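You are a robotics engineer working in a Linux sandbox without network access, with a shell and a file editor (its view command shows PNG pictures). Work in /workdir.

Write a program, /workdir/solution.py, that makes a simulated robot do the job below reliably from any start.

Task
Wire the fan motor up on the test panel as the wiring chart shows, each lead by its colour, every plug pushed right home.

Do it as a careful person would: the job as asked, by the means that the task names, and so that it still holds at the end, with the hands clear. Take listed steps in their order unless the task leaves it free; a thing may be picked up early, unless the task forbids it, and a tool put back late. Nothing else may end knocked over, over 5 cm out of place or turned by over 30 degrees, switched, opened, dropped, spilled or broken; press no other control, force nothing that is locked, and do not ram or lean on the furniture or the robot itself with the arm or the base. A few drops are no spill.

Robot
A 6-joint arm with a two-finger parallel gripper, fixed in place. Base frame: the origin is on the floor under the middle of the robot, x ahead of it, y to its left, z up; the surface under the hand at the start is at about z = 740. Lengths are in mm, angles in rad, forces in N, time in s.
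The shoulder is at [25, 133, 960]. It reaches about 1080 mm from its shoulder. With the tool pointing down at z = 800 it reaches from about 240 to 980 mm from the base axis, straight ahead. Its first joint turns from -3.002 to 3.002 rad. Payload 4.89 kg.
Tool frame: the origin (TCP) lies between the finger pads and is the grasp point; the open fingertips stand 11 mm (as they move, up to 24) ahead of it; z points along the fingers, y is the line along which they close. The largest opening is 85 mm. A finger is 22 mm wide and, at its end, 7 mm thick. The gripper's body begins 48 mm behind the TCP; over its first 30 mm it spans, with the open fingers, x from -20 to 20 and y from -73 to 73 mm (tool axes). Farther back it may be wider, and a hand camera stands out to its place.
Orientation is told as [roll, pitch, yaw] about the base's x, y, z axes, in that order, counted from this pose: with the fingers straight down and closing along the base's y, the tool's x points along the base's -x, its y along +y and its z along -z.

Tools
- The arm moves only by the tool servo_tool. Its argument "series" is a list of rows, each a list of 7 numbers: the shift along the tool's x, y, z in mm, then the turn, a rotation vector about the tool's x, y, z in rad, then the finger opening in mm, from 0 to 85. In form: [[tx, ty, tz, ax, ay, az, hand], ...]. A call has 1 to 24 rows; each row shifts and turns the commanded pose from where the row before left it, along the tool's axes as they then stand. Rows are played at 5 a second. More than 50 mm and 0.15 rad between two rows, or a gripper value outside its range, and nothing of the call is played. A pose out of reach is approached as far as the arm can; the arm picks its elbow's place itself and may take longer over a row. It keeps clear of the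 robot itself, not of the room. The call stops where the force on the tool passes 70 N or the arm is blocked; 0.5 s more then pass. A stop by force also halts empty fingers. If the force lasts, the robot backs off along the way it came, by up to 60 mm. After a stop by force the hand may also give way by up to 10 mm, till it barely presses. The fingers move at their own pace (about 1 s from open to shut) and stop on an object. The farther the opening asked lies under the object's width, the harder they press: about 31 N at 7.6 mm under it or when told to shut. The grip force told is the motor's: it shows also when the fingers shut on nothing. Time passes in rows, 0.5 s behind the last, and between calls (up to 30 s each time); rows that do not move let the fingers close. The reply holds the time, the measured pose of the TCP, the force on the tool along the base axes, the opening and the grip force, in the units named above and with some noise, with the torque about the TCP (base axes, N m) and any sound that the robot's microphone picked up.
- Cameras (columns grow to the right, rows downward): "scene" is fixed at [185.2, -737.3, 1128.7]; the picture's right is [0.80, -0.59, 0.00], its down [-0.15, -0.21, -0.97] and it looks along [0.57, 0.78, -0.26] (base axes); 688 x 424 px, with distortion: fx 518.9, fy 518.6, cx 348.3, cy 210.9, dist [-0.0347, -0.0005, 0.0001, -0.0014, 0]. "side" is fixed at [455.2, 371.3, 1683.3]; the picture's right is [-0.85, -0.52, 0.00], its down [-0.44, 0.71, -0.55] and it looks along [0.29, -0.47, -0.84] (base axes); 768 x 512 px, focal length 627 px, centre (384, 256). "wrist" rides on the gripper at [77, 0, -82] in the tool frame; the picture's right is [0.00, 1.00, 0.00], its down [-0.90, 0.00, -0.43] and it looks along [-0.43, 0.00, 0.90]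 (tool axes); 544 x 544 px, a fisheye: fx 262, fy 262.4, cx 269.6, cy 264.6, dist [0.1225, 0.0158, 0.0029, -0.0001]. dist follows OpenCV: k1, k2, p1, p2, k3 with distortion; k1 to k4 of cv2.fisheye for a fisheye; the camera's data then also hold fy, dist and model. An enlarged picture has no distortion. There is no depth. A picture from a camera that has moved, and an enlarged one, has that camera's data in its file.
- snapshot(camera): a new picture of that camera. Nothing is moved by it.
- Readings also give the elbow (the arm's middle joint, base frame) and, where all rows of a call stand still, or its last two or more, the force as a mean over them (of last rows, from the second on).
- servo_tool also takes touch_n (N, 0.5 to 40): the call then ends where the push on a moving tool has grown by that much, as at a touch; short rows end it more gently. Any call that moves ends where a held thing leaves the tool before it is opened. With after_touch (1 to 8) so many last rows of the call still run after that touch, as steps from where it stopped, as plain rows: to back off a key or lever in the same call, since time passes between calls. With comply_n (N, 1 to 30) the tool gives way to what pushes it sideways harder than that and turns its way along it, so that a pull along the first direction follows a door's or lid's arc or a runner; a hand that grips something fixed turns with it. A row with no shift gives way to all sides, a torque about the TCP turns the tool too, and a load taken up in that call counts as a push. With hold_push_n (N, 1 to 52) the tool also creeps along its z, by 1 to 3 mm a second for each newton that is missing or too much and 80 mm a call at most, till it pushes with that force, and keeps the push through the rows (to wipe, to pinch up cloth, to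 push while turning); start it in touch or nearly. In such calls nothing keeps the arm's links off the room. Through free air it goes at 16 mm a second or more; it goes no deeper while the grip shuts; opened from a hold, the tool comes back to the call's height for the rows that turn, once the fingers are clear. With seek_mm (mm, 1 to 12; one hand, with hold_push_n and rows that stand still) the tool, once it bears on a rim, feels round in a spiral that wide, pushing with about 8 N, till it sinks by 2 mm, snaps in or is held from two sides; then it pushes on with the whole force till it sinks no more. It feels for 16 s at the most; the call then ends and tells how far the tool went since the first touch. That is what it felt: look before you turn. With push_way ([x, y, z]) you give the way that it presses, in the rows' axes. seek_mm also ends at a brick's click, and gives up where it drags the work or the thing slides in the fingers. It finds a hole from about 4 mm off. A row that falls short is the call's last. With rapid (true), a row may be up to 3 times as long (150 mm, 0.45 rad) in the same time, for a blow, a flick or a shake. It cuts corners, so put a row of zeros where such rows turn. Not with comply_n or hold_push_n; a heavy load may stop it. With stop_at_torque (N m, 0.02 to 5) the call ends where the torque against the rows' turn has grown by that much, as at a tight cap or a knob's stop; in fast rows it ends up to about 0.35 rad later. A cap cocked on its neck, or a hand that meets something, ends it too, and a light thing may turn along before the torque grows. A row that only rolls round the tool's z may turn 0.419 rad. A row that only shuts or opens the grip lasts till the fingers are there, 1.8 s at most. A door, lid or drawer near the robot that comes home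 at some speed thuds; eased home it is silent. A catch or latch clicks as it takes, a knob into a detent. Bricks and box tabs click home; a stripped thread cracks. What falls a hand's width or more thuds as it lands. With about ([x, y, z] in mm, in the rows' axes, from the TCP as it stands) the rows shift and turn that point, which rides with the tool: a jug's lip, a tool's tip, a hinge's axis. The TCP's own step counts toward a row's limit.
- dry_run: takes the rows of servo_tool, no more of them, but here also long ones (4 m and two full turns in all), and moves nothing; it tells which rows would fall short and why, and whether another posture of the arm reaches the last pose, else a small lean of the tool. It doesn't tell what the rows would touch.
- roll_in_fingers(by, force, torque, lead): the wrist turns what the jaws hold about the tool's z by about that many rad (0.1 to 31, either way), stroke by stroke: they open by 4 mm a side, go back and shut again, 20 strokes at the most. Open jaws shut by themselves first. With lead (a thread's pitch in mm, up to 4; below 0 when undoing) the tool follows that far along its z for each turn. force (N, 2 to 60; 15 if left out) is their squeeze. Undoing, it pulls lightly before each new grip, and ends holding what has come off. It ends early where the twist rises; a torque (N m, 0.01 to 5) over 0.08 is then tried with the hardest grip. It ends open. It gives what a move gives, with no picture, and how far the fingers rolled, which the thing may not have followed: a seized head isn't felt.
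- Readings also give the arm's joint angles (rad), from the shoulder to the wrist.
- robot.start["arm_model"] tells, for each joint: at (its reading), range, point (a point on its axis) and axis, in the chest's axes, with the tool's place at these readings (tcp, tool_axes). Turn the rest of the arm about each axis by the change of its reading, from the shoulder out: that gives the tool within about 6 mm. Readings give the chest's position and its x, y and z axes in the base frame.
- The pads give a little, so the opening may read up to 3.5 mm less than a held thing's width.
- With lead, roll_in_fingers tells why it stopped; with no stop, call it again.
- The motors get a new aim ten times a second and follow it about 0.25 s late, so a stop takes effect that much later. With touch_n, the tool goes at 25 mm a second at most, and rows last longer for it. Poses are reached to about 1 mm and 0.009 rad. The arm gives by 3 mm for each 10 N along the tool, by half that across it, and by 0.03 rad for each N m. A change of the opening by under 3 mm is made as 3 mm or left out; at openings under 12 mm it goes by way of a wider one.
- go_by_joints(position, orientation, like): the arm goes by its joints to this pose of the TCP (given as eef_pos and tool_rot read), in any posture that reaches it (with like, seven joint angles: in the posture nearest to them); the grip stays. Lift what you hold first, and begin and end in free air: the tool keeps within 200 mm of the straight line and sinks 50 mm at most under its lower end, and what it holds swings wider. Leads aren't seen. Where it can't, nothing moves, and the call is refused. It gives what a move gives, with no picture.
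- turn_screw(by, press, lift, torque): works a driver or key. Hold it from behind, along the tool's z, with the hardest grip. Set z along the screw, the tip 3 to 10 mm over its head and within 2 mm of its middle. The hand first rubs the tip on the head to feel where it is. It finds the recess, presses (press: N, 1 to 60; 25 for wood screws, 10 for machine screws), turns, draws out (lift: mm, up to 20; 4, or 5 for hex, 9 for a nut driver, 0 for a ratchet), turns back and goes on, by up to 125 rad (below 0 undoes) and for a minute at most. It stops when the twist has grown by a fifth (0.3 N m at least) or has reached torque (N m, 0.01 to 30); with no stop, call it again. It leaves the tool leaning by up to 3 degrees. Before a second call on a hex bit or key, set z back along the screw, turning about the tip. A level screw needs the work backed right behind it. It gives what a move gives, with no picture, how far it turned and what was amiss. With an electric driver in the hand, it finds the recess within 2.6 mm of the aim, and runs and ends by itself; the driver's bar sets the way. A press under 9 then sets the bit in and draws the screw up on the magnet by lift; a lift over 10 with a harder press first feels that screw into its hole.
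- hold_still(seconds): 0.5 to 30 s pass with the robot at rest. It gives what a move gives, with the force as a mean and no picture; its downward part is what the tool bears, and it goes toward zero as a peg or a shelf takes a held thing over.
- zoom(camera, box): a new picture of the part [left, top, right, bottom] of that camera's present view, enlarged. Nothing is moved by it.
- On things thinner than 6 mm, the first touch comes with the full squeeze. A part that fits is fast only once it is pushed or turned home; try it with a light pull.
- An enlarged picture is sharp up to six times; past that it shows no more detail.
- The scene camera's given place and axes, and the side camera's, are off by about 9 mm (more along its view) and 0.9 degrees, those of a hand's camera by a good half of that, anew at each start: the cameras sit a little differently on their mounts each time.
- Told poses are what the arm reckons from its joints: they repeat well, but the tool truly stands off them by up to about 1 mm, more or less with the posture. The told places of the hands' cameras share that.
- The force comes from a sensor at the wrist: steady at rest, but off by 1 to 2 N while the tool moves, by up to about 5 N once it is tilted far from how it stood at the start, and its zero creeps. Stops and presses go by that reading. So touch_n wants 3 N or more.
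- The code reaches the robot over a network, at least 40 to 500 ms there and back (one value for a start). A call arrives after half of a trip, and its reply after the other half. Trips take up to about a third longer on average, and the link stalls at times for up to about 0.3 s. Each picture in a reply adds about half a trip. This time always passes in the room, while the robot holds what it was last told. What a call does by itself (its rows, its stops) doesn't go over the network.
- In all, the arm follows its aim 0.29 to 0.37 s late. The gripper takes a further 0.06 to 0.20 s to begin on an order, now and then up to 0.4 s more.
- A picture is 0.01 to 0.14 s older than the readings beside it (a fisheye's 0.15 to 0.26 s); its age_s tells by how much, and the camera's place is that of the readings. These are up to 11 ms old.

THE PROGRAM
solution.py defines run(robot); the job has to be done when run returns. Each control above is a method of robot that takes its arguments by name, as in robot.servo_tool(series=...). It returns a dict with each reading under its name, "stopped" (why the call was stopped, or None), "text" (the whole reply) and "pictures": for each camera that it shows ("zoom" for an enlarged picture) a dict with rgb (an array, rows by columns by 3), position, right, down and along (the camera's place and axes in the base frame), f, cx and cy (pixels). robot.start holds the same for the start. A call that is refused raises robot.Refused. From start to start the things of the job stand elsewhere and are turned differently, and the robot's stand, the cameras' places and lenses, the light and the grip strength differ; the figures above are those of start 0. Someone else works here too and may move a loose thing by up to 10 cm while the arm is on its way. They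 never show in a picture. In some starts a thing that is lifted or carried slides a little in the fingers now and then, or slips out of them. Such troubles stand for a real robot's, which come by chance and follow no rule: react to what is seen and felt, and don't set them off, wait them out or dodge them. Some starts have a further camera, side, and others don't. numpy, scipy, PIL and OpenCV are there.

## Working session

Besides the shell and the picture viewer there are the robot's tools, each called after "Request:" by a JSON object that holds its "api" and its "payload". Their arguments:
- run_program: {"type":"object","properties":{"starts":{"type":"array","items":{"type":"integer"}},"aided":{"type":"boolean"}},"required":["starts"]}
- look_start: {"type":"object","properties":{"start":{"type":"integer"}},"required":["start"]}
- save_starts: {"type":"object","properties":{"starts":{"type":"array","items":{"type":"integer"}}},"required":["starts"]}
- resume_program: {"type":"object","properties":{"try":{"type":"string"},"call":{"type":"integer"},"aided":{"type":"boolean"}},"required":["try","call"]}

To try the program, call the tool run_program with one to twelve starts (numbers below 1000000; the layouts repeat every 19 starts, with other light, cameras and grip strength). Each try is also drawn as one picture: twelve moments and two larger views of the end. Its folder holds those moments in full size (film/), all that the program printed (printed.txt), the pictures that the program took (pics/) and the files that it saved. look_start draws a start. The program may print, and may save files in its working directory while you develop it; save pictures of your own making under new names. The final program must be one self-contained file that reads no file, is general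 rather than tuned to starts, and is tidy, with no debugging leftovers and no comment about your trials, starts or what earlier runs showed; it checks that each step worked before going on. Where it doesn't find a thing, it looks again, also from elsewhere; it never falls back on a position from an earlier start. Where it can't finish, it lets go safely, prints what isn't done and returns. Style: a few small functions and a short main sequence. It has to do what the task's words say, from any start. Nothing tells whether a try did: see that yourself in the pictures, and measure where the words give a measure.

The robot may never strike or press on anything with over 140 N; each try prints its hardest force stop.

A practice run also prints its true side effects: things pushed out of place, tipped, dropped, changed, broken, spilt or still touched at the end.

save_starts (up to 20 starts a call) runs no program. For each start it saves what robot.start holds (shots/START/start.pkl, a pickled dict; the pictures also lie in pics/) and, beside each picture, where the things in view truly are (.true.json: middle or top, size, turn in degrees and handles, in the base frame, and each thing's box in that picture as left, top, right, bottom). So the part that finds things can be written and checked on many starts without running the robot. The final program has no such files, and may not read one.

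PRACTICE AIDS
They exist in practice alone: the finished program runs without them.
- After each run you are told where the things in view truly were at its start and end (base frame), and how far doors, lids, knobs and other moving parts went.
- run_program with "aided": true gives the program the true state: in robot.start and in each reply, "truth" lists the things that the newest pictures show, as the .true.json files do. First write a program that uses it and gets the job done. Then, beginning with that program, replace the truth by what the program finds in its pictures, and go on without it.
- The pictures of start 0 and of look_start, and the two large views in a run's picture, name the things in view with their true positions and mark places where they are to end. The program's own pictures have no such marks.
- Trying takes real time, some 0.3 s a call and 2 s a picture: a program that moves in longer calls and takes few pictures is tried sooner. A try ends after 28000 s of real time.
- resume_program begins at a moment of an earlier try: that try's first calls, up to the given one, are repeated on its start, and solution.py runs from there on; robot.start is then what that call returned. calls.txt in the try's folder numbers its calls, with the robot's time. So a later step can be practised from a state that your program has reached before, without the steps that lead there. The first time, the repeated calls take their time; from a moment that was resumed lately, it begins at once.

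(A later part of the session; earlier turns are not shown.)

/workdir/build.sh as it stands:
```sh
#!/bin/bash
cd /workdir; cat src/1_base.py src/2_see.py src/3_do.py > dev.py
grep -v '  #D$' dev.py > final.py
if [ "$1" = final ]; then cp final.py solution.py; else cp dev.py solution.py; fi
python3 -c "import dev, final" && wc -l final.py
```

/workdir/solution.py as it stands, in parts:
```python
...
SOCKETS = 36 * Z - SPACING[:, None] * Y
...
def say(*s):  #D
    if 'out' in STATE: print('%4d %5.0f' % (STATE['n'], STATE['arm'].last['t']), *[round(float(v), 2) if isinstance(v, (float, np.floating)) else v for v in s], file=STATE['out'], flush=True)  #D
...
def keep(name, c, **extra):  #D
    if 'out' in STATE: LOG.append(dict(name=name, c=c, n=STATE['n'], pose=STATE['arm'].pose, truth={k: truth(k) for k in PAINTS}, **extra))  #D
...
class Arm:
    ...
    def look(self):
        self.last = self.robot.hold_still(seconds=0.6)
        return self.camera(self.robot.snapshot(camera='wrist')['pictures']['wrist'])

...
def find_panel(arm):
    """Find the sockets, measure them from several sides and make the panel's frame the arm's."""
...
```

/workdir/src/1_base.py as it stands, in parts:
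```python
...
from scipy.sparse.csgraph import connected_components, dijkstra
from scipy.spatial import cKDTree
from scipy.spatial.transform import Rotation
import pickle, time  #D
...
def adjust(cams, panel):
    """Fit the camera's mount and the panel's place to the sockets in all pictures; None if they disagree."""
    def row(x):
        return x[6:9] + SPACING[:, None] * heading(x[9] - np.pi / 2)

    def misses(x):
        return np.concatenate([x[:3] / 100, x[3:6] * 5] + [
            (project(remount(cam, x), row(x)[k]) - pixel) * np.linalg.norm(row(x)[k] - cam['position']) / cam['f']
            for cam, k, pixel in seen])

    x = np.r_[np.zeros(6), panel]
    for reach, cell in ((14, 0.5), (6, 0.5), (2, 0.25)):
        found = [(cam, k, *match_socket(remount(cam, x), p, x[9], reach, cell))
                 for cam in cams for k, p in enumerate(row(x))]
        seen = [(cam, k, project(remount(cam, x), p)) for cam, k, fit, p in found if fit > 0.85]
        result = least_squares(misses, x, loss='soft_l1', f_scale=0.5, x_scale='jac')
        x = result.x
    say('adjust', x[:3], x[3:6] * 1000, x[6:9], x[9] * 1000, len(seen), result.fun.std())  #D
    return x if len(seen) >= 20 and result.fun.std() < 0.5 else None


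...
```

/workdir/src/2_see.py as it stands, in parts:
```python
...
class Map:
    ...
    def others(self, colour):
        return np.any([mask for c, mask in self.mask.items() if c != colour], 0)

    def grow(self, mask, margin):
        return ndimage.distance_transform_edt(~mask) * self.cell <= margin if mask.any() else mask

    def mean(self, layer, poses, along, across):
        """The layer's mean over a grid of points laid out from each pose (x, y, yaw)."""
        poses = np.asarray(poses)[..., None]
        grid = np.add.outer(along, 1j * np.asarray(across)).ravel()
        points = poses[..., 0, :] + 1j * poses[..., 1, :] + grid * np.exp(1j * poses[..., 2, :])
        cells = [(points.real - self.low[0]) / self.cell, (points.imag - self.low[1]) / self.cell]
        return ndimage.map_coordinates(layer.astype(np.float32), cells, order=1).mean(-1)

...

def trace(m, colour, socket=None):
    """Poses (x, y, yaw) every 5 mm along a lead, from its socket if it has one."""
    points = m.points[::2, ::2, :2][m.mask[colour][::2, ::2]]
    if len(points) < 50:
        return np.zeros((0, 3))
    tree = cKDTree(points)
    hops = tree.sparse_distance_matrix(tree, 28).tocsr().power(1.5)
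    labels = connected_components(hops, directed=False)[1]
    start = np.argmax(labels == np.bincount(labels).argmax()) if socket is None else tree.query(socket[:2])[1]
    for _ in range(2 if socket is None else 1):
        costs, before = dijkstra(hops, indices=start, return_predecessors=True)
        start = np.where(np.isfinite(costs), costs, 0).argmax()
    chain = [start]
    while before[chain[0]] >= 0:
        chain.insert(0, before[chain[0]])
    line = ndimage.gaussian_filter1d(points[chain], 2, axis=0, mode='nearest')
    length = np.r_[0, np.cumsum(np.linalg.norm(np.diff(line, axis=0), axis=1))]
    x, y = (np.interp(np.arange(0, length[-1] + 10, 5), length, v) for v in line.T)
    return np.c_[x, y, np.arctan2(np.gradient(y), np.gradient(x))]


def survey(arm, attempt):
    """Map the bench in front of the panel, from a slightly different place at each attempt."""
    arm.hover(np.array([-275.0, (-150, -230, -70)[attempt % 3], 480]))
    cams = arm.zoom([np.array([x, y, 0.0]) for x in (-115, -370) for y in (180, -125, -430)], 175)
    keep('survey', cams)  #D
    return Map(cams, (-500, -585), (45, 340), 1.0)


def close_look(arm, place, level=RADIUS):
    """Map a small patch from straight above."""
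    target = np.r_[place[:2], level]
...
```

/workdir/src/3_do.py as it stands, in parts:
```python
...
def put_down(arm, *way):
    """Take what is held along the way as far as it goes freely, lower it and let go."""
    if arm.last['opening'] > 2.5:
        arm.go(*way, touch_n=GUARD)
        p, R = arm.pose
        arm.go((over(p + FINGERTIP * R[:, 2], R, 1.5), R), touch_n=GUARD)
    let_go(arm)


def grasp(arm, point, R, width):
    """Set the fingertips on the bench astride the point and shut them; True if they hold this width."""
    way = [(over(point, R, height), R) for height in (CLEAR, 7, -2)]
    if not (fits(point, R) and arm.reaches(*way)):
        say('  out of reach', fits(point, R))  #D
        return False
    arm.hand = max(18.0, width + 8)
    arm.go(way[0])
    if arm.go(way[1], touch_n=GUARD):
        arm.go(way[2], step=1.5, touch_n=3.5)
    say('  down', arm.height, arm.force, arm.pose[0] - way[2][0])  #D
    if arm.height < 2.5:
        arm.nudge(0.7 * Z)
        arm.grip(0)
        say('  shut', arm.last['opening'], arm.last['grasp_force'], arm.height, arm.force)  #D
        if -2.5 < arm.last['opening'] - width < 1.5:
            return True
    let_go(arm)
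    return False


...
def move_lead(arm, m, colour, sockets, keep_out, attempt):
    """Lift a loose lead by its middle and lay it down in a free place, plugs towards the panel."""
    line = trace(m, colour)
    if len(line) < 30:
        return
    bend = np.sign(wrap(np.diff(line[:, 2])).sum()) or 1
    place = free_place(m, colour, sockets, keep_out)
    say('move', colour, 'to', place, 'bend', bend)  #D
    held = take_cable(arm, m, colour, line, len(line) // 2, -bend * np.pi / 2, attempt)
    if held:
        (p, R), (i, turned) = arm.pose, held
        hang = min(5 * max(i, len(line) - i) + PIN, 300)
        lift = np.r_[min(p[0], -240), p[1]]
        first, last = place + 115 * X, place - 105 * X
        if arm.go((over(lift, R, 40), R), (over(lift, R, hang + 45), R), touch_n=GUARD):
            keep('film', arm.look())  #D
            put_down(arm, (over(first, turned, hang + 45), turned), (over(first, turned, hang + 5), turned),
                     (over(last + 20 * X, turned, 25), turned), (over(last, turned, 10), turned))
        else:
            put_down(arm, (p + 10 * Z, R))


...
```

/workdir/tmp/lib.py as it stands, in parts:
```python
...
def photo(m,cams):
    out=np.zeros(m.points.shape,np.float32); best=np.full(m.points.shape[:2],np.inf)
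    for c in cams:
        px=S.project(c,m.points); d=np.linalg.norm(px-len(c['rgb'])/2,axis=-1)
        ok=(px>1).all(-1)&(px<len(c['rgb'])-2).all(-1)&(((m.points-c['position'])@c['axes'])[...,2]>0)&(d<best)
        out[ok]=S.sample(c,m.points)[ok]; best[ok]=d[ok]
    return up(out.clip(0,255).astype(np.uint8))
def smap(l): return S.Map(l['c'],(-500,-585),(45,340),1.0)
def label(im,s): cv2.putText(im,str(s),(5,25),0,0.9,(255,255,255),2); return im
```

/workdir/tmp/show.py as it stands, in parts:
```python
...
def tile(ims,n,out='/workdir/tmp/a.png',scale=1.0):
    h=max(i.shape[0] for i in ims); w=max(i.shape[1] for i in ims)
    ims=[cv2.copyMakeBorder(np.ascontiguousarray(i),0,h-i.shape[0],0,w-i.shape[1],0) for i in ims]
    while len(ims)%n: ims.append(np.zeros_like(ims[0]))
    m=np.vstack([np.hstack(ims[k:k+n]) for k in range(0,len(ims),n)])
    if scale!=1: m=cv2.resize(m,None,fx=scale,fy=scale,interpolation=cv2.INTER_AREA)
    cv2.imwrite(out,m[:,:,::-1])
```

View /workdir/tmp/a.png

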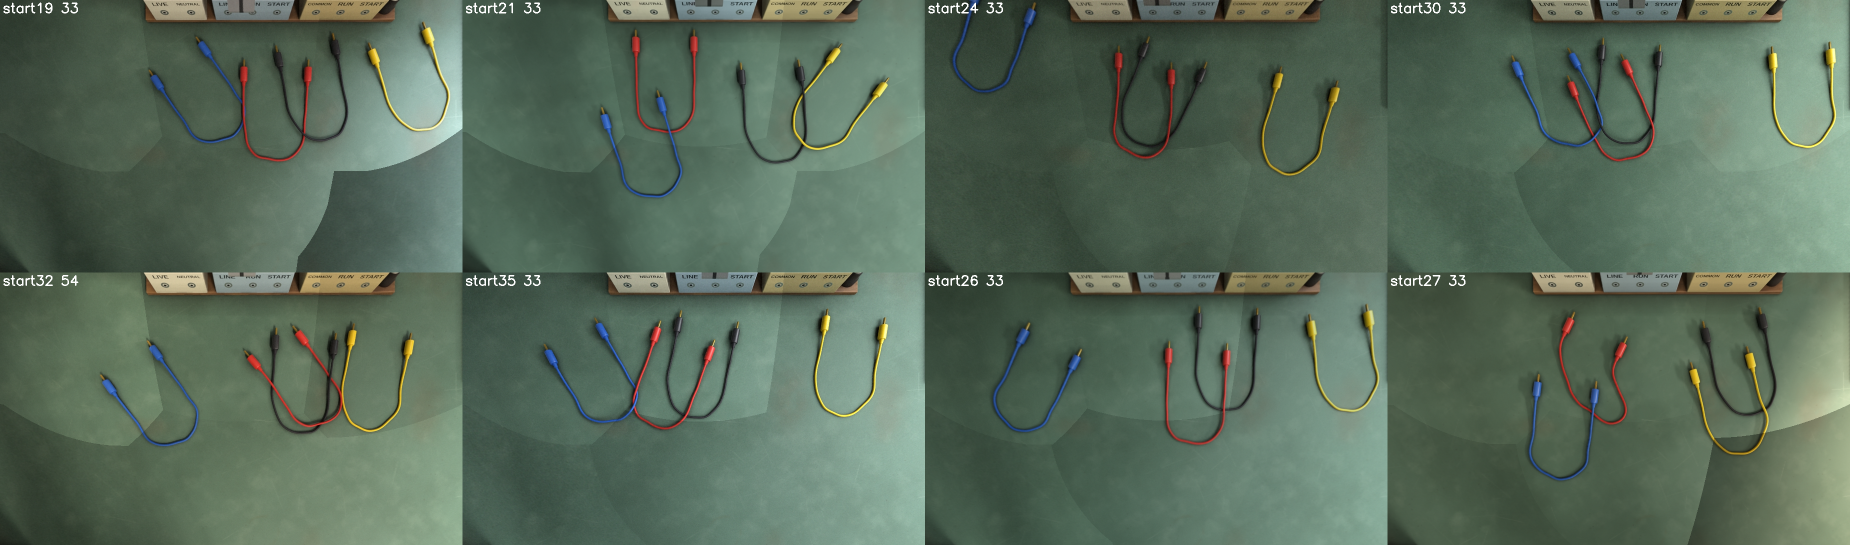

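```bash
cd /workdir; python3 - <<'EOF'
import re
s=open('src/2_see.py').read()
a=s.index('def trace(m, colour'); b=s.index('def survey(')
new='''def trace(m, colour, socket=None):
    """Poses (x, y, yaw) every 5 mm along a lead, from its socket if it has one."""
    cells = 2 * np.argwhere(m.mask[colour][::2, ::2])[:2500]
    if len(cells) < 50:
        return np.zeros((0, 3))
    points, core = m.points[(*cells.T,)][:, :2], ndimage.gaussian_filter(m.mask[colour] * 1.0, 2)[(*cells.T,)]
    apart = cdist(points, points)
    covered = m.others(colour)[(*np.moveaxis((cells + cells[:, None]) // 2, -1, 0),)]
    hops = apart ** 2 * np.where(covered, 0.4 * (apart < 80), apart < 28) / np.minimum(np.outer(core, core), 0.6)
    labels = connected_components(hops, directed=False)[1]
    start = np.argmax(labels == np.bincount(labels).argmax()) if socket is None else cdist(points, [socket[:2]]).argmin()
    for _ in range(2 if socket is None else 1):
        costs, before = dijkstra(hops, indices=start, return_predecessors=True)
        start = np.where(np.isfinite(costs), costs, 0).argmax()
    chain = [start]
    while before[chain[0]] >= 0:
        chain.insert(0, before[chain[0]])
    length = np.r_[0, np.cumsum(apart[chain[:-1], chain[1:]])]
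    x, y = (ndimage.gaussian_filter1d(np.interp(np.arange(length[-1] + 6), length, v), 4, mode='nearest')[::5]
            for v in points[chain].T)
    return np.c_[x, y, np.arctan2(np.gradient(y), np.gradient(x))]


def passes_under(m, line, colour, other):
    """The indices at which a lead's line is hidden by another lead."""
    hidden = [m.mean(m.mask[other], line, [a], [-2, 0, 2]) - m.mean(m.mask[colour], line, [a], [-2, 0, 2])
              for a in (-2, -1, 0, 1, 2)]
    return np.flatnonzero(np.max(hidden, 0) > 0.5)


'''
open('src/2_see.py','w').write(s[:a]+new+s[b:])
s=open('src/1_base.py').read()
s=s.replace('from scipy.spatial import cKDTree\n','from scipy.spatial.distance import cdist\n')
s=s.replace('result.fun.std() < 0.5 else','result.fun.std() < 1.1 else')
open('src/1_base.py','w').write(s)
s=open('src/3_do.py').read()
s=s.replace("if arm.last['opening'] > 2.5:","if arm.last['opening'] > 1:")
s=s.replace("if -2.5 < arm.last['opening'] - width < 1.5:","if -3.2 < arm.last['opening'] - width < 1.5:")
open('src/3_do.py','w').write(s)
EOF
./build.sh; cat > tmp/t5.py <<'EOF'
from tmp.lib import *
ims=[]
for arg in sys.argv[1:]:
  run,ns=arg.split(':'); L=log(run,'survey')
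  for n in ns.split(','):
    l=min(L,key=lambda l:abs(l['n']-int(n))); m=smap(l); im=up(photo(m,l['c']))
    print(run,l['n'])
    for c in COL:
        t=time.time(); line=S.trace(m,c)
        if not len(line): continue
        u={d:S.passes_under(m,line,c,d).tolist() for d in COL if d!=c}
        print('  ',c,len(line),{d:v for d,v in u.items() if v},round(time.time()-t,2))
        for i,p in enumerate(line):
            cv2.circle(im,(int(p[1]-m.low[1]),int(p[0]-m.low[0])),3 if any(i in v for v in u.values()) else 1,(255,0,255) if any(i in v for v in u.values()) else (255,255,255),-1)
    ims.append(label(up(im)[:440],f"{run[4:]} {l['n']}"))
tile(ims,2 if len(ims)<7 else 3,scale=1 if len(ims)<7 else 0.7)
EOF
python3 -m tmp.t5 010_start19:99 010_start21:99 010_start24:99 010_start30:99 010_start32:99 010_start35:99
```

```text
710 final.py
010_start19 33
   red 98 {'black': [68]} 0.04
   yellow 108 {} 0.04
   blue 60 {} 0.03
   black 97 {} 0.02
010_start21 33
   red 95 {'blue': [48, 49]} 0.04
   yellow 107 {} 0.05
   blue 100 {} 0.04
   black 95 {'yellow': [31, 32]} 0.02
010_start24 33
   red 98 {} 0.04
   yellow 105 {} 0.05
   blue 89 {} 0.03
   black 99 {'red': [34, 35, 36]} 0.03
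010_start30 33
   red 99 {'blue': [71, 72]} 0.04
   yellow 101 {} 0.05
   blue 101 {'black': [36]} 0.04
   black 95 {'red': [61, 62, 63], 'blue': [25, 26, 27]} 0.03
010_start32 54
   red 98 {'black': [26]} 0.04
   yellow 105 {} 0.05
   blue 99 {} 0.04
   black 95 {'red': [20, 21, 22, 56, 57, 58]} 0.02
010_start35 33
   red 99 {'blue': [36]} 0.04
   yellow 105 {} 0.04
   blue 103 {'red': [34, 35]} 0.04
   black 97 {'red': [45, 46]} 0.03
```

View /workdir/tmp/a.png

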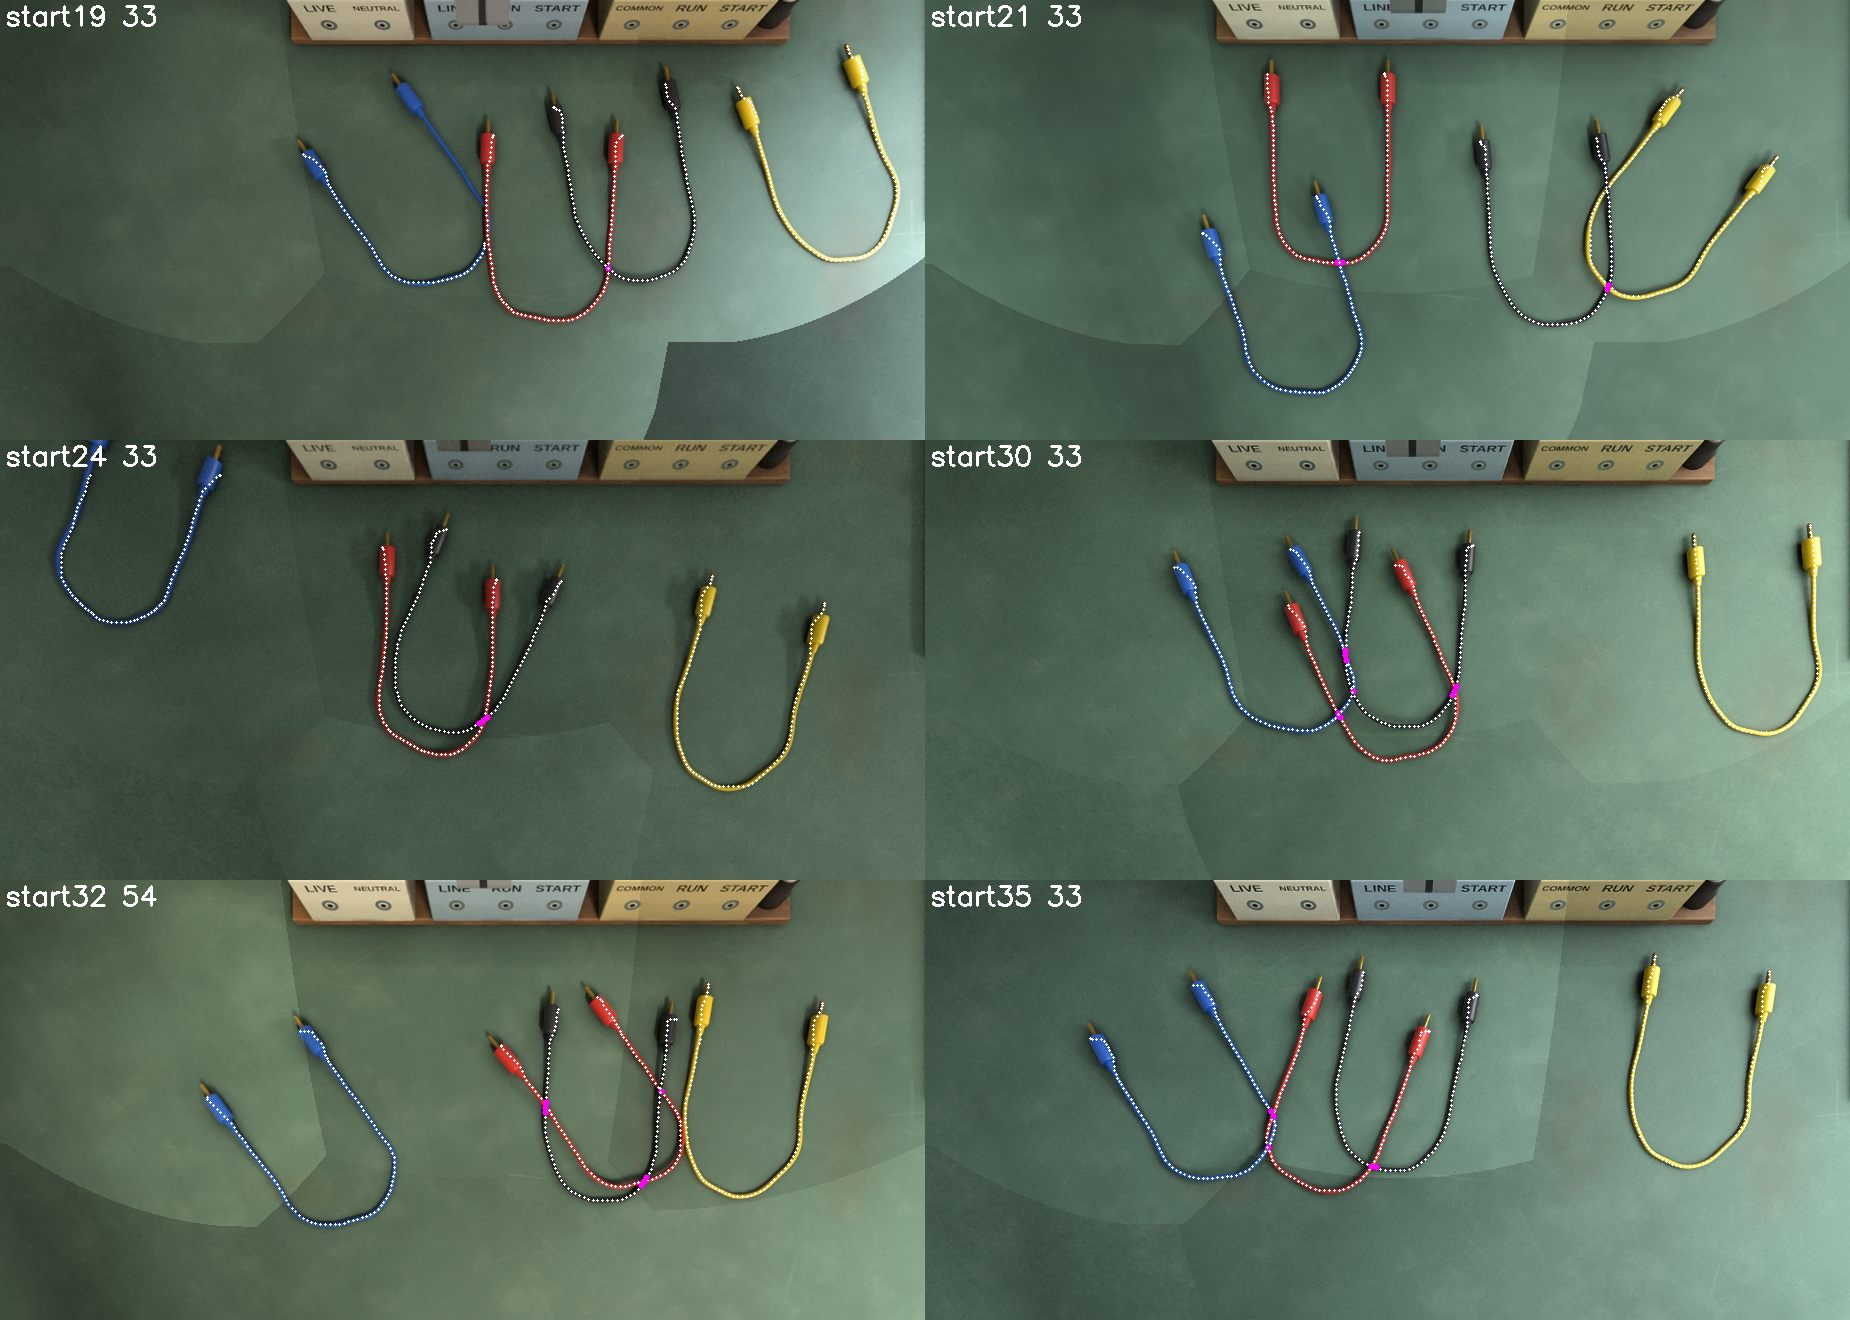

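```bash
cd /workdir; python3 - <<'EOF'
s=open('src/2_see.py').read()
s=s.replace("covered = m.others(colour)[(","covered = m.grow(m.others(colour), 3)[(")
a=s.index('def passes_under('); b=s.index('def survey(')
new='''def crossings(m, lines, colour):
    """Where a lead's line meets the others': the index, the other colour and whether that one is on top."""
    def showing(c, poses):
        return min(m.mean(m.share[c], poses, [along], [-2, -1, 0, 1, 2]).min() for along in range(-6, 7))

    found = []
    for other in lines:
        if other != colour:
            near = cdist(lines[colour][:, :2], lines[other][:, :2]) < 4.5
            for mine, theirs in ndimage.find_objects(ndimage.label(near, np.ones((3, 3)))[0]) if near.any() else ():
                own, foreign = showing(colour, lines[colour][mine]), showing(other, lines[other][theirs])
                found.append(((mine.start + mine.stop) // 2, other, round(float(own), 2), round(float(foreign), 2)))
    return sorted(found)


'''
open('src/2_see.py','w').write(s[:a]+new+s[b:])
EOF
./build.sh; cat > tmp/t5.py <<'EOF'
from tmp.lib import *
ims=[]
for arg in sys.argv[1:]:
  run,ns=arg.split(':'); L=log(run,'survey')
  for n in ns.split(','):
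    l=min(L,key=lambda l:abs(l['n']-int(n))); m=smap(l); im=up(photo(m,l['c']))
    print(run,l['n'])
    lines={c:S.trace(m,c) for c in COL}
    for c,line in lines.items():
        if not len(line): continue
        u=S.crossings(m,lines,c)
        print('  ',c,len(line),u)
        for i,p in enumerate(line):
            cv2.circle(im,(int(p[1]-m.low[1]),int(p[0]-m.low[0])),1,(255,255,255),-1)
    ims.append(label(up(im)[:440],f"{run[4:]} {l['n']}"))
tile(ims,2 if len(ims)<7 else 3,scale=1 if len(ims)<7 else 0.7)
EOF
python3 -m tmp.t5 010_start19:99 010_start21:99 010_start24:99 010_start30:99 010_start32:99 010_start35:99 010_start26:99 010_start27:99 010_start36:99 010_start37:99
```

```text
718 final.py
010_start19 33
   red 98 [(68, 'black', 0.03, 0.38)]
   yellow 108 []
   blue 103 []
   black 97 [(57, 'red', 0.38, 0.03)]
010_start21 33
   red 95 [(49, 'blue', 0.0, 0.42)]
   yellow 107 [(29, 'black', 0.0, 0.0), (55, 'black', 0.67, 0.0)]
   blue 100 [(16, 'red', 0.42, 0.0)]
   black 95 [(11, 'yellow', 0.0, 0.0), (32, 'yellow', 0.0, 0.67)]
010_start24 33
   red 98 [(67, 'black', 0.66, 0.0)]
   yellow 105 []
   blue 89 []
   black 99 [(35, 'red', 0.0, 0.66)]
010_start30 33
   red 99 [(32, 'black', 0.66, 0.0), (72, 'blue', 0.0, 0.54)]
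   yellow 101 []
   blue 101 [(60, 'red', 0.54, 0.0), (71, 'black', 0.0, 0.0)]
   black 95 [(29, 'blue', 0.0, 0.0), (63, 'red', 0.0, 0.66)]
010_start32 54
   red 100 [(26, 'black', 0.02, 0.47), (37, 'yellow', 0.63, 0.61), (53, 'black', 0.65, 0.0), (82, 'black', 0.71, 0.0)]
   yellow 106 [(32, 'red', 0.61, 0.63)]
   blue 99 []
   black 95 [(21, 'red', 0.0, 0.71), (57, 'red', 0.0, 0.65), (77, 'red', 0.47, 0.02)]
010_start35 33
   red 98 [(33, 'blue', 0.0, 0.0), (65, 'black', 0.76, 0.0)]
   yellow 105 []
   blue 103 [(39, 'red', 0.0, 0.0)]
   black 97 [(45, 'red', 0.0, 0.76)]
010_start26 33
   red 95 [(69, 'black', 0.76, 0.0)]
   yellow 104 []
   blue 103 []
   black 95 [(46, 'red', 0.0, 0.76)]
010_start27 33
   red 99 [(48, 'blue', 0.0, 0.56)]
   yellow 105 [(29, 'black', 0.71, 0.0)]
   blue 98 [(86, 'red', 0.56, 0.0)]
   black 96 [(43, 'yellow', 0.0, 0.71)]
010_start36 33
   red 100 [(31, 'black', 0.0, 0.53), (72, 'black', 0.62, 0.51)]
   yellow 65 []
   blue 99 []
   black 98 [(39, 'red', 0.51, 0.62), (68, 'red', 0.53, 0.0)]
010_start37 33
   red 100 [(58, 'black', 0.08, 0.22)]
   yellow 107 []
   blue 102 []
   black 99 [(57, 'red', 0.22, 0.08)]
```

```bash
cd /workdir; python3 - <<'EOF'
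s=open('src/2_see.py').read()
s=s.replace("other, round(float(own), 2), round(float(foreign), 2)))","other, own < 0.2 and own <= foreign))")
open('src/2_see.py','w').write(s)
s=open('src/3_do.py').read()
s=s.replace("            keep('film', arm.look())  #D\n","            keep('film', arm.look(), scene=arm.robot.snapshot(camera='scene')['pictures']['scene']['rgb'])  #D\n")
open('src/3_do.py','w').write(s)
EOF
./build.sh; cat >> solution.py <<'EOF'
def main(arm):
    find_panel(arm)
    wiring = dict(red=[0, 2], black=[1, 5], yellow=[3, 6], blue=[4, 7])
    for attempt in range(4):
        m = survey(arm, 0)
        lines = {c: trace(m, c) for c in wiring}
        cr = {c: crossings(m, lines, c) for c in wiring}
        say('cross', cr)
        cost = {c: sum(u * (2 - abs(i - len(lines[c]) / 2) / 50) for i, o, u in cr[c]) for c in wiring if cr[c]}
        if not cost or attempt == 3:
            break
        if attempt == 0 and any(v > 0 for v in cost.values()):
            cost = {c: v for c, v in cost.items() if v > 0}
        c = min(cost, key=cost.get)
        move_lead(arm, m, c, SOCKETS[wiring[c]], m.mask[c] & False, 0)
EOF
```

```text
718 final.py
```

Request:
{"api": "run_program", "payload": {"starts": [19,24,21,30,32,35], "aided": true}}

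```text
start 19: the program ran to its end; ended at 102 s after 55 calls; force stops 0; side effects: none; picture: runs/011_start19/film.png
truly, at the start (base frame, mm): red test lead middle [645.0, -66.0, 744.0]; red plug middle [757.0, -4.0, 747.0], turned -91.0 degrees; red plug middle [757.0, -132.0, 747.0], turned -93.0 degrees; yellow test lead middle [708.0, -357.0, 743.0]; yellow plug middle [792.0, -262.0, 747.0], turned -69.0 degrees; yellow plug middle [834.0, -371.0, 747.0], turned -69.0 degrees; blue test lead middle [682.0, 60.0, 743.0]; blue plug middle [741.0, 171.0, 747.0], turned -57.0 degrees; blue plug middle [807.0, 77.0, 747.0], turned -54.0 degrees; black test lead middle [688.0, -154.0, 744.0]; black plug middle [786.0, -73.0, 747.0], turned -78.0 degrees; black plug middle [810.0, -187.0, 747.0], turned -78.0 degrees
truly, at the end (base frame, mm): red test lead middle [498.0, 202.0, 743.0]; red plug middle [603.0, 241.0, 747.0], turned -96.0 degrees; red plug middle [616.0, 176.0, 747.0], turned -80.0 degrees; yellow test lead middle [708.0, -357.0, 743.0]; yellow plug middle [792.0, -262.0, 747.0], turned -69.0 degrees; yellow plug middle [834.0, -371.0, 747.0], turned -69.0 degrees; blue test lead middle [682.0, 60.0, 743.0]; blue plug middle [741.0, 171.0, 747.0], turned -57.0 degrees; blue plug middle [807.0, 77.0, 747.0], turned -54.0 degrees; black test lead middle [677.0, -158.0, 743.0]; black plug middle [761.0, -75.0, 747.0], turned -78.0 degrees; black plug middle [810.0, -186.0, 747.0], turned -80.0 degrees

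start 24: the program ran to its end; ended at 108 s after 55 calls; force stops 0; side effects: none; picture: runs/011_start24/film.png
truly, at the start (base frame, mm): red test lead middle [606.0, 203.0, 744.0]; red plug middle [735.0, 247.0, 747.0], turned -91.0 degrees; red plug middle [702.0, 142.0, 747.0], turned -90.0 degrees; yellow test lead middle [571.0, -101.0, 743.0]; yellow plug middle [694.0, -72.0, 747.0], turned -104.0 degrees; yellow plug middle [666.0, -185.0, 747.0], turned -104.0 degrees; blue test lead middle [738.0, 517.0, 743.0]; blue plug middle [864.0, 531.0, 747.0], turned -111.0 degrees; blue plug middle [822.0, 423.0, 747.0], turned -111.0 degrees; black test lead middle [627.0, 182.0, 743.0]; black plug middle [755.0, 195.0, 747.0], turned -111.0 degrees; black plug middle [704.0, 81.0, 747.0], turned -113.0 degrees
truly, at the end (base frame, mm): red test lead middle [589.0, 222.0, 743.0]; red plug middle [734.0, 248.0, 747.0], turned -95.0 degrees; red plug middle [656.0, 133.0, 747.0], turned -105.0 degrees; yellow test lead middle [571.0, -101.0, 743.0]; yellow plug middle [694.0, -72.0, 747.0], turned -104.0 degrees; yellow plug middle [666.0, -185.0, 747.0], turned -104.0 degrees; blue test lead middle [738.0, 517.0, 743.0]; blue plug middle [864.0, 531.0, 747.0], turned -111.0 degrees; blue plug middle [822.0, 423.0, 747.0], turned -111.0 degrees; black test lead middle [582.0, 60.0, 743.0]; black plug middle [678.0, 103.0, 747.0], turned -99.0 degrees; black plug middle [703.0, 51.0, 747.0], turned -68.0 degrees

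start 21: the program ran to its end; ended at 187 s after 80 calls; force stops 0; side effects: none; picture: runs/011_start21/film.png
truly, at the start (base frame, mm): red test lead middle [704.0, 229.0, 743.0]; red plug middle [816.0, 288.0, 747.0], turned -90.0 degrees; red plug middle [816.0, 172.0, 747.0], turned -90.0 degrees; yellow test lead middle [669.0, -90.0, 744.0]; yellow plug middle [794.0, -109.0, 747.0], turned -126.0 degrees; yellow plug middle [726.0, -202.0, 747.0], turned -126.0 degrees; blue test lead middle [572.0, 260.0, 743.0]; blue plug middle [662.0, 348.0, 747.0], turned -73.0 degrees; blue plug middle [696.0, 237.0, 747.0], turned -74.0 degrees; black test lead middle [643.0, 6.0, 743.0]; black plug middle [751.0, 76.0, 747.0], turned -84.0 degrees; black plug middle [757.0, -41.0, 747.0], turned -80.0 degrees
truly, at the end (base frame, mm): red test lead middle [704.0, 229.0, 743.0]; red plug middle [816.0, 288.0, 747.0], turned -90.0 degrees; red plug middle [816.0, 172.0, 747.0], turned -90.0 degrees; yellow test lead middle [622.0, -141.0, 743.0]; yellow plug middle [690.0, -63.0, 747.0], turned -74.0 degrees; yellow plug middle [747.0, -112.0, 747.0], turned -49.0 degrees; blue test lead middle [468.0, 351.0, 743.0]; blue plug middle [583.0, 383.0, 747.0], turned -100.0 degrees; blue plug middle [577.0, 297.0, 747.0], turned -93.0 degrees; black test lead middle [629.0, 19.0, 743.0]; black plug middle [750.0, 74.0, 747.0], turned -85.0 degrees; black plug middle [732.0, -49.0, 747.0], turned -94.0 degrees

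start 30: the program ran to its end; ended at 161 s after 80 calls; force stops 0; side effects: none; picture: runs/011_start30/film.png
truly, at the start (base frame, mm): red test lead middle [547.0, 65.0, 744.0]; red plug middle [628.0, 164.0, 747.0], turned -69.0 degrees; red plug middle [671.0, 56.0, 747.0], turned -65.0 degrees; yellow test lead middle [577.0, -304.0, 743.0]; yellow plug middle [684.0, -237.0, 747.0], turned -85.0 degrees; yellow plug middle [693.0, -352.0, 747.0], turned -85.0 degrees; blue test lead middle [573.0, 174.0, 745.0]; blue plug middle [668.0, 275.0, 747.0], turned -68.0 degrees; blue plug middle [685.0, 161.0, 747.0], turned -61.0 degrees; black test lead middle [583.0, 57.0, 745.0]; black plug middle [701.0, 104.0, 747.0], turned -94.0 degrees; black plug middle [688.0, -9.0, 747.0], turned -95.0 degrees
truly, at the end (base frame, mm): red test lead middle [412.0, 322.0, 743.0]; red plug middle [523.0, 359.0, 747.0], turned -97.0 degrees; red plug middle [525.0, 275.0, 747.0], turned -87.0 degrees; yellow test lead middle [577.0, -304.0, 743.0]; yellow plug middle [684.0, -237.0, 747.0], turned -85.0 degrees; yellow plug middle [693.0, -352.0, 747.0], turned -85.0 degrees; blue test lead middle [542.0, 176.0, 743.0]; blue plug middle [665.0, 273.0, 747.0], turned -65.0 degrees; blue plug middle [634.0, 107.0, 747.0], turned -86.0 degrees; black test lead middle [519.0, 15.0, 743.0]; black plug middle [635.0, 46.0, 747.0], turned -99.0 degrees; black plug middle [627.0, -27.0, 747.0], turned -85.0 degrees

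start 32: the program ran to its end; ended at 137 s after 55 calls; force stops 0; side effects: none; picture: runs/011_start32/film.png
truly, at the start (base frame, mm): red test lead middle [659.0, -184.0, 745.0]; red plug middle [727.0, -71.0, 747.0], turned -50.0 degrees; red plug middle [775.0, -167.0, 747.0], turned -52.0 degrees; yellow test lead middle [654.0, -309.0, 743.0]; yellow plug middle [775.0, -269.0, 747.0], turned -99.0 degrees; yellow plug middle [756.0, -384.0, 747.0], turned -99.0 degrees; blue test lead middle [621.0, 106.0, 743.0]; blue plug middle [677.0, 219.0, 747.0], turned -54.0 degrees; blue plug middle [745.0, 125.0, 747.0], turned -54.0 degrees; black test lead middle [649.0, -167.0, 743.0]; black plug middle [766.0, -116.0, 747.0], turned -93.0 degrees; black plug middle [756.0, -234.0, 747.0], turned -98.0 degrees; wide washer middle [710.0, -537.0, 757.0], turned -90.0 degrees; wide washer middle [710.0, -613.0, 757.0], turned -90.0 degrees; wing nut middle [770.0, -537.0, 757.0], turned -105.0 degrees
truly, at the end (base frame, mm): red test lead middle [617.0, 285.0, 743.0]; red plug middle [656.0, 409.0, 747.0], turned -53.0 degrees; red plug middle [755.0, 290.0, 747.0], turned -54.0 degrees; yellow test lead middle [654.0, -309.0, 743.0]; yellow plug middle [775.0, -269.0, 747.0], turned -99.0 degrees; yellow plug middle [756.0, -384.0, 747.0], turned -99.0 degrees; blue test lead middle [621.0, 106.0, 743.0]; blue plug middle [677.0, 219.0, 747.0], turned -54.0 degrees; blue plug middle [745.0, 125.0, 747.0], turned -54.0 degrees; black test lead middle [617.0, -118.0, 743.0]; black plug middle [761.0, -129.0, 747.0], turned -110.0 degrees; black plug middle [667.0, -217.0, 747.0], turned -116.0 degrees

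start 35: the program ran to its end; ended at 120 s after 55 calls; force stops 0; side effects: none; picture: runs/011_start35/film.png
truly, at the start (base frame, mm): red test lead middle [558.0, 82.0, 745.0]; red plug middle [682.0, 97.0, 747.0], turned -108.0 degrees; red plug middle [644.0, -11.0, 747.0], turned -110.0 degrees; yellow test lead middle [585.0, -282.0, 743.0]; yellow plug middle [704.0, -241.0, 747.0], turned -98.0 degrees; yellow plug middle [687.0, -356.0, 747.0], turned -98.0 degrees; blue test lead middle [565.0, 203.0, 745.0]; blue plug middle [636.0, 309.0, 747.0], turned -63.0 degrees; blue plug middle [689.0, 207.0, 747.0], turned -61.0 degrees; black test lead middle [580.0, 17.0, 743.0]; black plug middle [702.0, 52.0, 747.0], turned -101.0 degrees; black plug middle [679.0, -62.0, 747.0], turned -101.0 degrees
truly, at the end (base frame, mm): red test lead middle [463.0, -134.0, 743.0]; red plug middle [573.0, -103.0, 747.0], turned -99.0 degrees; red plug middle [577.0, -164.0, 747.0], turned -80.0 degrees; yellow test lead middle [585.0, -282.0, 743.0]; yellow plug middle [704.0, -241.0, 747.0], turned -98.0 degrees; yellow plug middle [687.0, -356.0, 747.0], turned -98.0 degrees; blue test lead middle [512.0, 191.0, 743.0]; blue plug middle [617.0, 283.0, 747.0], turned -65.0 degrees; blue plug middle [619.0, 174.0, 747.0], turned -67.0 degrees; black test lead middle [580.0, 17.0, 743.0]; black plug middle [701.0, 52.0, 747.0], turned -101.0 degrees; black plug middle [679.0, -62.0, 747.0], turned -101.0 degrees
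```

```bash
cd /workdir; for s in 19 24 21 30 32 35; do echo "--- $s"; cut -c1-220 runs/011_start$s/notes.txt | grep -v 'cable spots'; done; cat > tmp/t6.py <<'EOF'
from tmp.lib import *
ims=[]
for run in sys.argv[1:]:
    row=[]
    for l in log(run):
        if l['name']=='survey': row.append(cv2.resize(label(photo(smap(l),l['c']),f"{run[4:]} {l['n']}"),None,fx=0.42,fy=0.42,interpolation=cv2.INTER_AREA))
        if l['name']=='film': row.append(cv2.resize(l['scene'],(389,229),interpolation=cv2.INTER_AREA))
    row+=[np.zeros_like(row[0])]*(5-len(row)); ims+=row[:5]
tile(ims,5)
EOF
python3 -m tmp.t6 011_start{19,24,21,30,32,35}
```

```text
--- 19
  21    25 adjust [-0.8  2.8 -2.3] [-15.5   2.5   2.4] [859.3 146.6 776.3] 0.21 49 0.11
  30    31 cross {'red': [(68, 'black', np.True_)], 'black': [(57, 'red', np.False_)], 'yellow': [], 'blue': []}
  30    31 move red to [-322.   59.    0.] bend 1.0
  33    36   cable 48 [-273.9 -205.6  -94.8] [-274.5 -203.6 -100.5] 0.84 True
  37    46      !  stopped in row 7: the force on the tool changed by as much as was asked; the commanded pos
  37    48   down -0.21 [0.5 0.5 0.8] [ 0.8 -0.3  1.8]
  39    51   shut 3.2 32.0 0.29 [0.3 0.2 0.6]
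  55   101 cross {'red': [], 'black': [], 'yellow': [], 'blue': []}
--- 24
  21    28 adjust [-5.8  0.1  0.5] [ 4.5  2.7 -4.8] [809.9 294.1 776.5] -0.57 47 0.13
  30    33 cross {'red': [(66, 'black', np.False_)], 'black': [(61, 'red', np.True_)], 'yellow': [], 'blue': []}
  30    33 move black to [-200. -243.    0.] bend 1.0
  33    40   cable 46 [-238.8  -79.7 -119.7] [-238.8  -79.7 -119.9] 0.75 True
  37    49      !  stopped in row 7: the force on the tool changed by as much as was asked; the commanded pos
  37    51   down -0.09 [ 0.6 -0.5  0.4] [-0.5 -0.4  1.9]
  39    55   shut 3.1 25.7 0.71 [ 0.2 -0.9 -0.2]
  45    96      !  stopped in row 1: the force on the tool changed by as much as was asked; the commanded pos
  55   106 cross {'red': [], 'black': [], 'yellow': [], 'blue': []}
--- 21
  21    31 adjust [1.  0.8 5. ] [-14.6   4.1   9.6] [860.1 296.  776.2] -0.64 51 0.2
  30    37 cross {'red': [(46, 'blue', np.True_)], 'black': [(12, 'yellow', np.False_), (32, 'yellow', np.True_)], 'yellow': [(30, 'black', np.True_), (55, 'black', np.False_)], 'blue': [(83, 'red', np.False_)]}
  30    37 move yellow to [-200. -432.    0.] bend 1.0
  33    46   cable 47 [-212.7 -324.2 -166.8] [-208.7 -324.9 -175.4] 0.82 True
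  37    58   down -0.24 [-0.7  0.7  3.7] [-0.3 -0.3  1.8]
  39    61   shut 3.1 20.5 -0.32 [ 0.1 -0.7  3.2]
  55   113 cross {'red': [(49, 'blue', np.True_)], 'black': [], 'yellow': [], 'blue': [(85, 'red', np.False_)]}
  55   113 move blue to [-345.   45.    0.] bend 1.0
  58   122   cable 50 [-348.   -48.1  -89.9] [-348.7  -56.8  -74.5] 0.7 True
  62   132      !  stopped in row 6: the force on the tool changed by as much as was asked; the commanded pos
  62   134   down -0.18 [-0.1 -0.5  1. ] [-0.1 -0.1  1.8]
  64   137   shut 3.1 20.9 0.92 [-0.3 -0.8  0.1]
  69   152      !  stopped in row 9: the held thing left the tool; the commanded pose is now the measured one
  80   184 cross {'red': [], 'black': [], 'yellow': [], 'blue': []}
--- 30
  21    24 adjust [0.9 1.  1.5] [-6.7  8.8 -1.7] [757.6 195.1 775.4] -0.81 51 0.16
  30    29 cross {'red': [(32, 'black', np.False_), (73, 'blue', np.True_)], 'black': [(29, 'blue', np.True_), (63, 'red', np.True_)], 'yellow': [], 'blue': [(61, 'red', np.False_), (71, 'black', np.True_)]}
  30    29 move red to [-303.  127.    0.] bend -1.0
  33    33   cable 50 [-268.8 -158.5  108.9] [-268.8 -157.9  108.2] 0.83 True
  37    42      !  stopped in row 6: the force on the tool changed by as much as was asked; the commanded pos
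  37    44   down 0.51 [-0.2 -0.5  0.9] [0.  0.2 2.5]
  39    47   shut 3.2 43.9 1.4 [ 0.1 -0.6  0. ]
  55    97 cross {'red': [], 'black': [(21, 'blue', np.True_), (33, 'blue', np.False_)], 'yellow': [], 'blue': [(64, 'black', np.True_), (78, 'black', np.False_)]}
  55    97 move black to [-200. -183.    0.] bend 1.0
  58   102   cable 47 [-248.  -145.7  -90. ] [-248.7 -147.7  -84.3] 0.76 True
  62   111      !  stopped in row 7: the force on the tool changed by as much as was asked; the commanded pos
  62   113   down 0.44 [ 0.3 -1.   0.6] [0.1 0.  2.4]
  64   116   shut 2.8 44.2 1.24 [ 0.1 -0.2  0.2]
  80   160 cross {'red': [], 'black': [], 'yellow': [], 'blue': []}
--- 32
  21    34 adjust [-1.2 -0.7  3.6] [ 7.1 -1.6 16.6] [857.6  94.5 776.8] 1.02 47 0.49
  30    41 cross {'red': [(26, 'black', np.True_), (37, 'yellow', np.False_), (53, 'black', np.False_), (82, 'black', np.False_)], 'black': [(21, 'red', np.True_), (57, 'red', np.True_), (77, 'red', np.False_)], 'yellow'
  30    41 move red to [-200.  219.    0.] bend -1.0
  33    50   cable 65 [-247.1 -249.2   40. ] [-247.1 -249.2   41.4] 0.83 True
  37    60      !  stopped in row 7: the force on the tool changed by as much as was asked; the commanded pos
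  37    63   down 0.17 [-0.1  0.   1. ] [-0.  -0.6  2.2]
  39    66   shut 2.6 32.7 0.97 [ 0.1 -0.2  0. ]
  55   133 cross {'red': [], 'black': [], 'yellow': [], 'blue': []}
--- 35
  21    32 adjust [ 5.  -1.  -2.7] [-10.6   4.   -2.3] [760.  143.5 776.3] -2.1 51 0.13
  30    39 cross {'red': [(34, 'blue', np.True_), (65, 'black', np.False_)], 'black': [(45, 'red', np.True_)], 'yellow': [], 'blue': [(39, 'red', np.True_)]}
  30    39 move red to [-257. -280.    0.] bend 1.0
  33    48   cable 49 [-260.5  -41.  -117.1] [-261.2  -40.3 -116.9] 0.83 True
  37    58      !  stopped in row 6: the force on the tool changed by as much as was asked; the commanded pos
  37    60   down 0.05 [0.3 0.5 0.2] [-0.7 -0.   2.1]
  39    63   shut 3.6 22.6 0.95 [0.5 0.5 0.1]
  55   116 cross {'red': [], 'black': [], 'yellow': [], 'blue': []}
```

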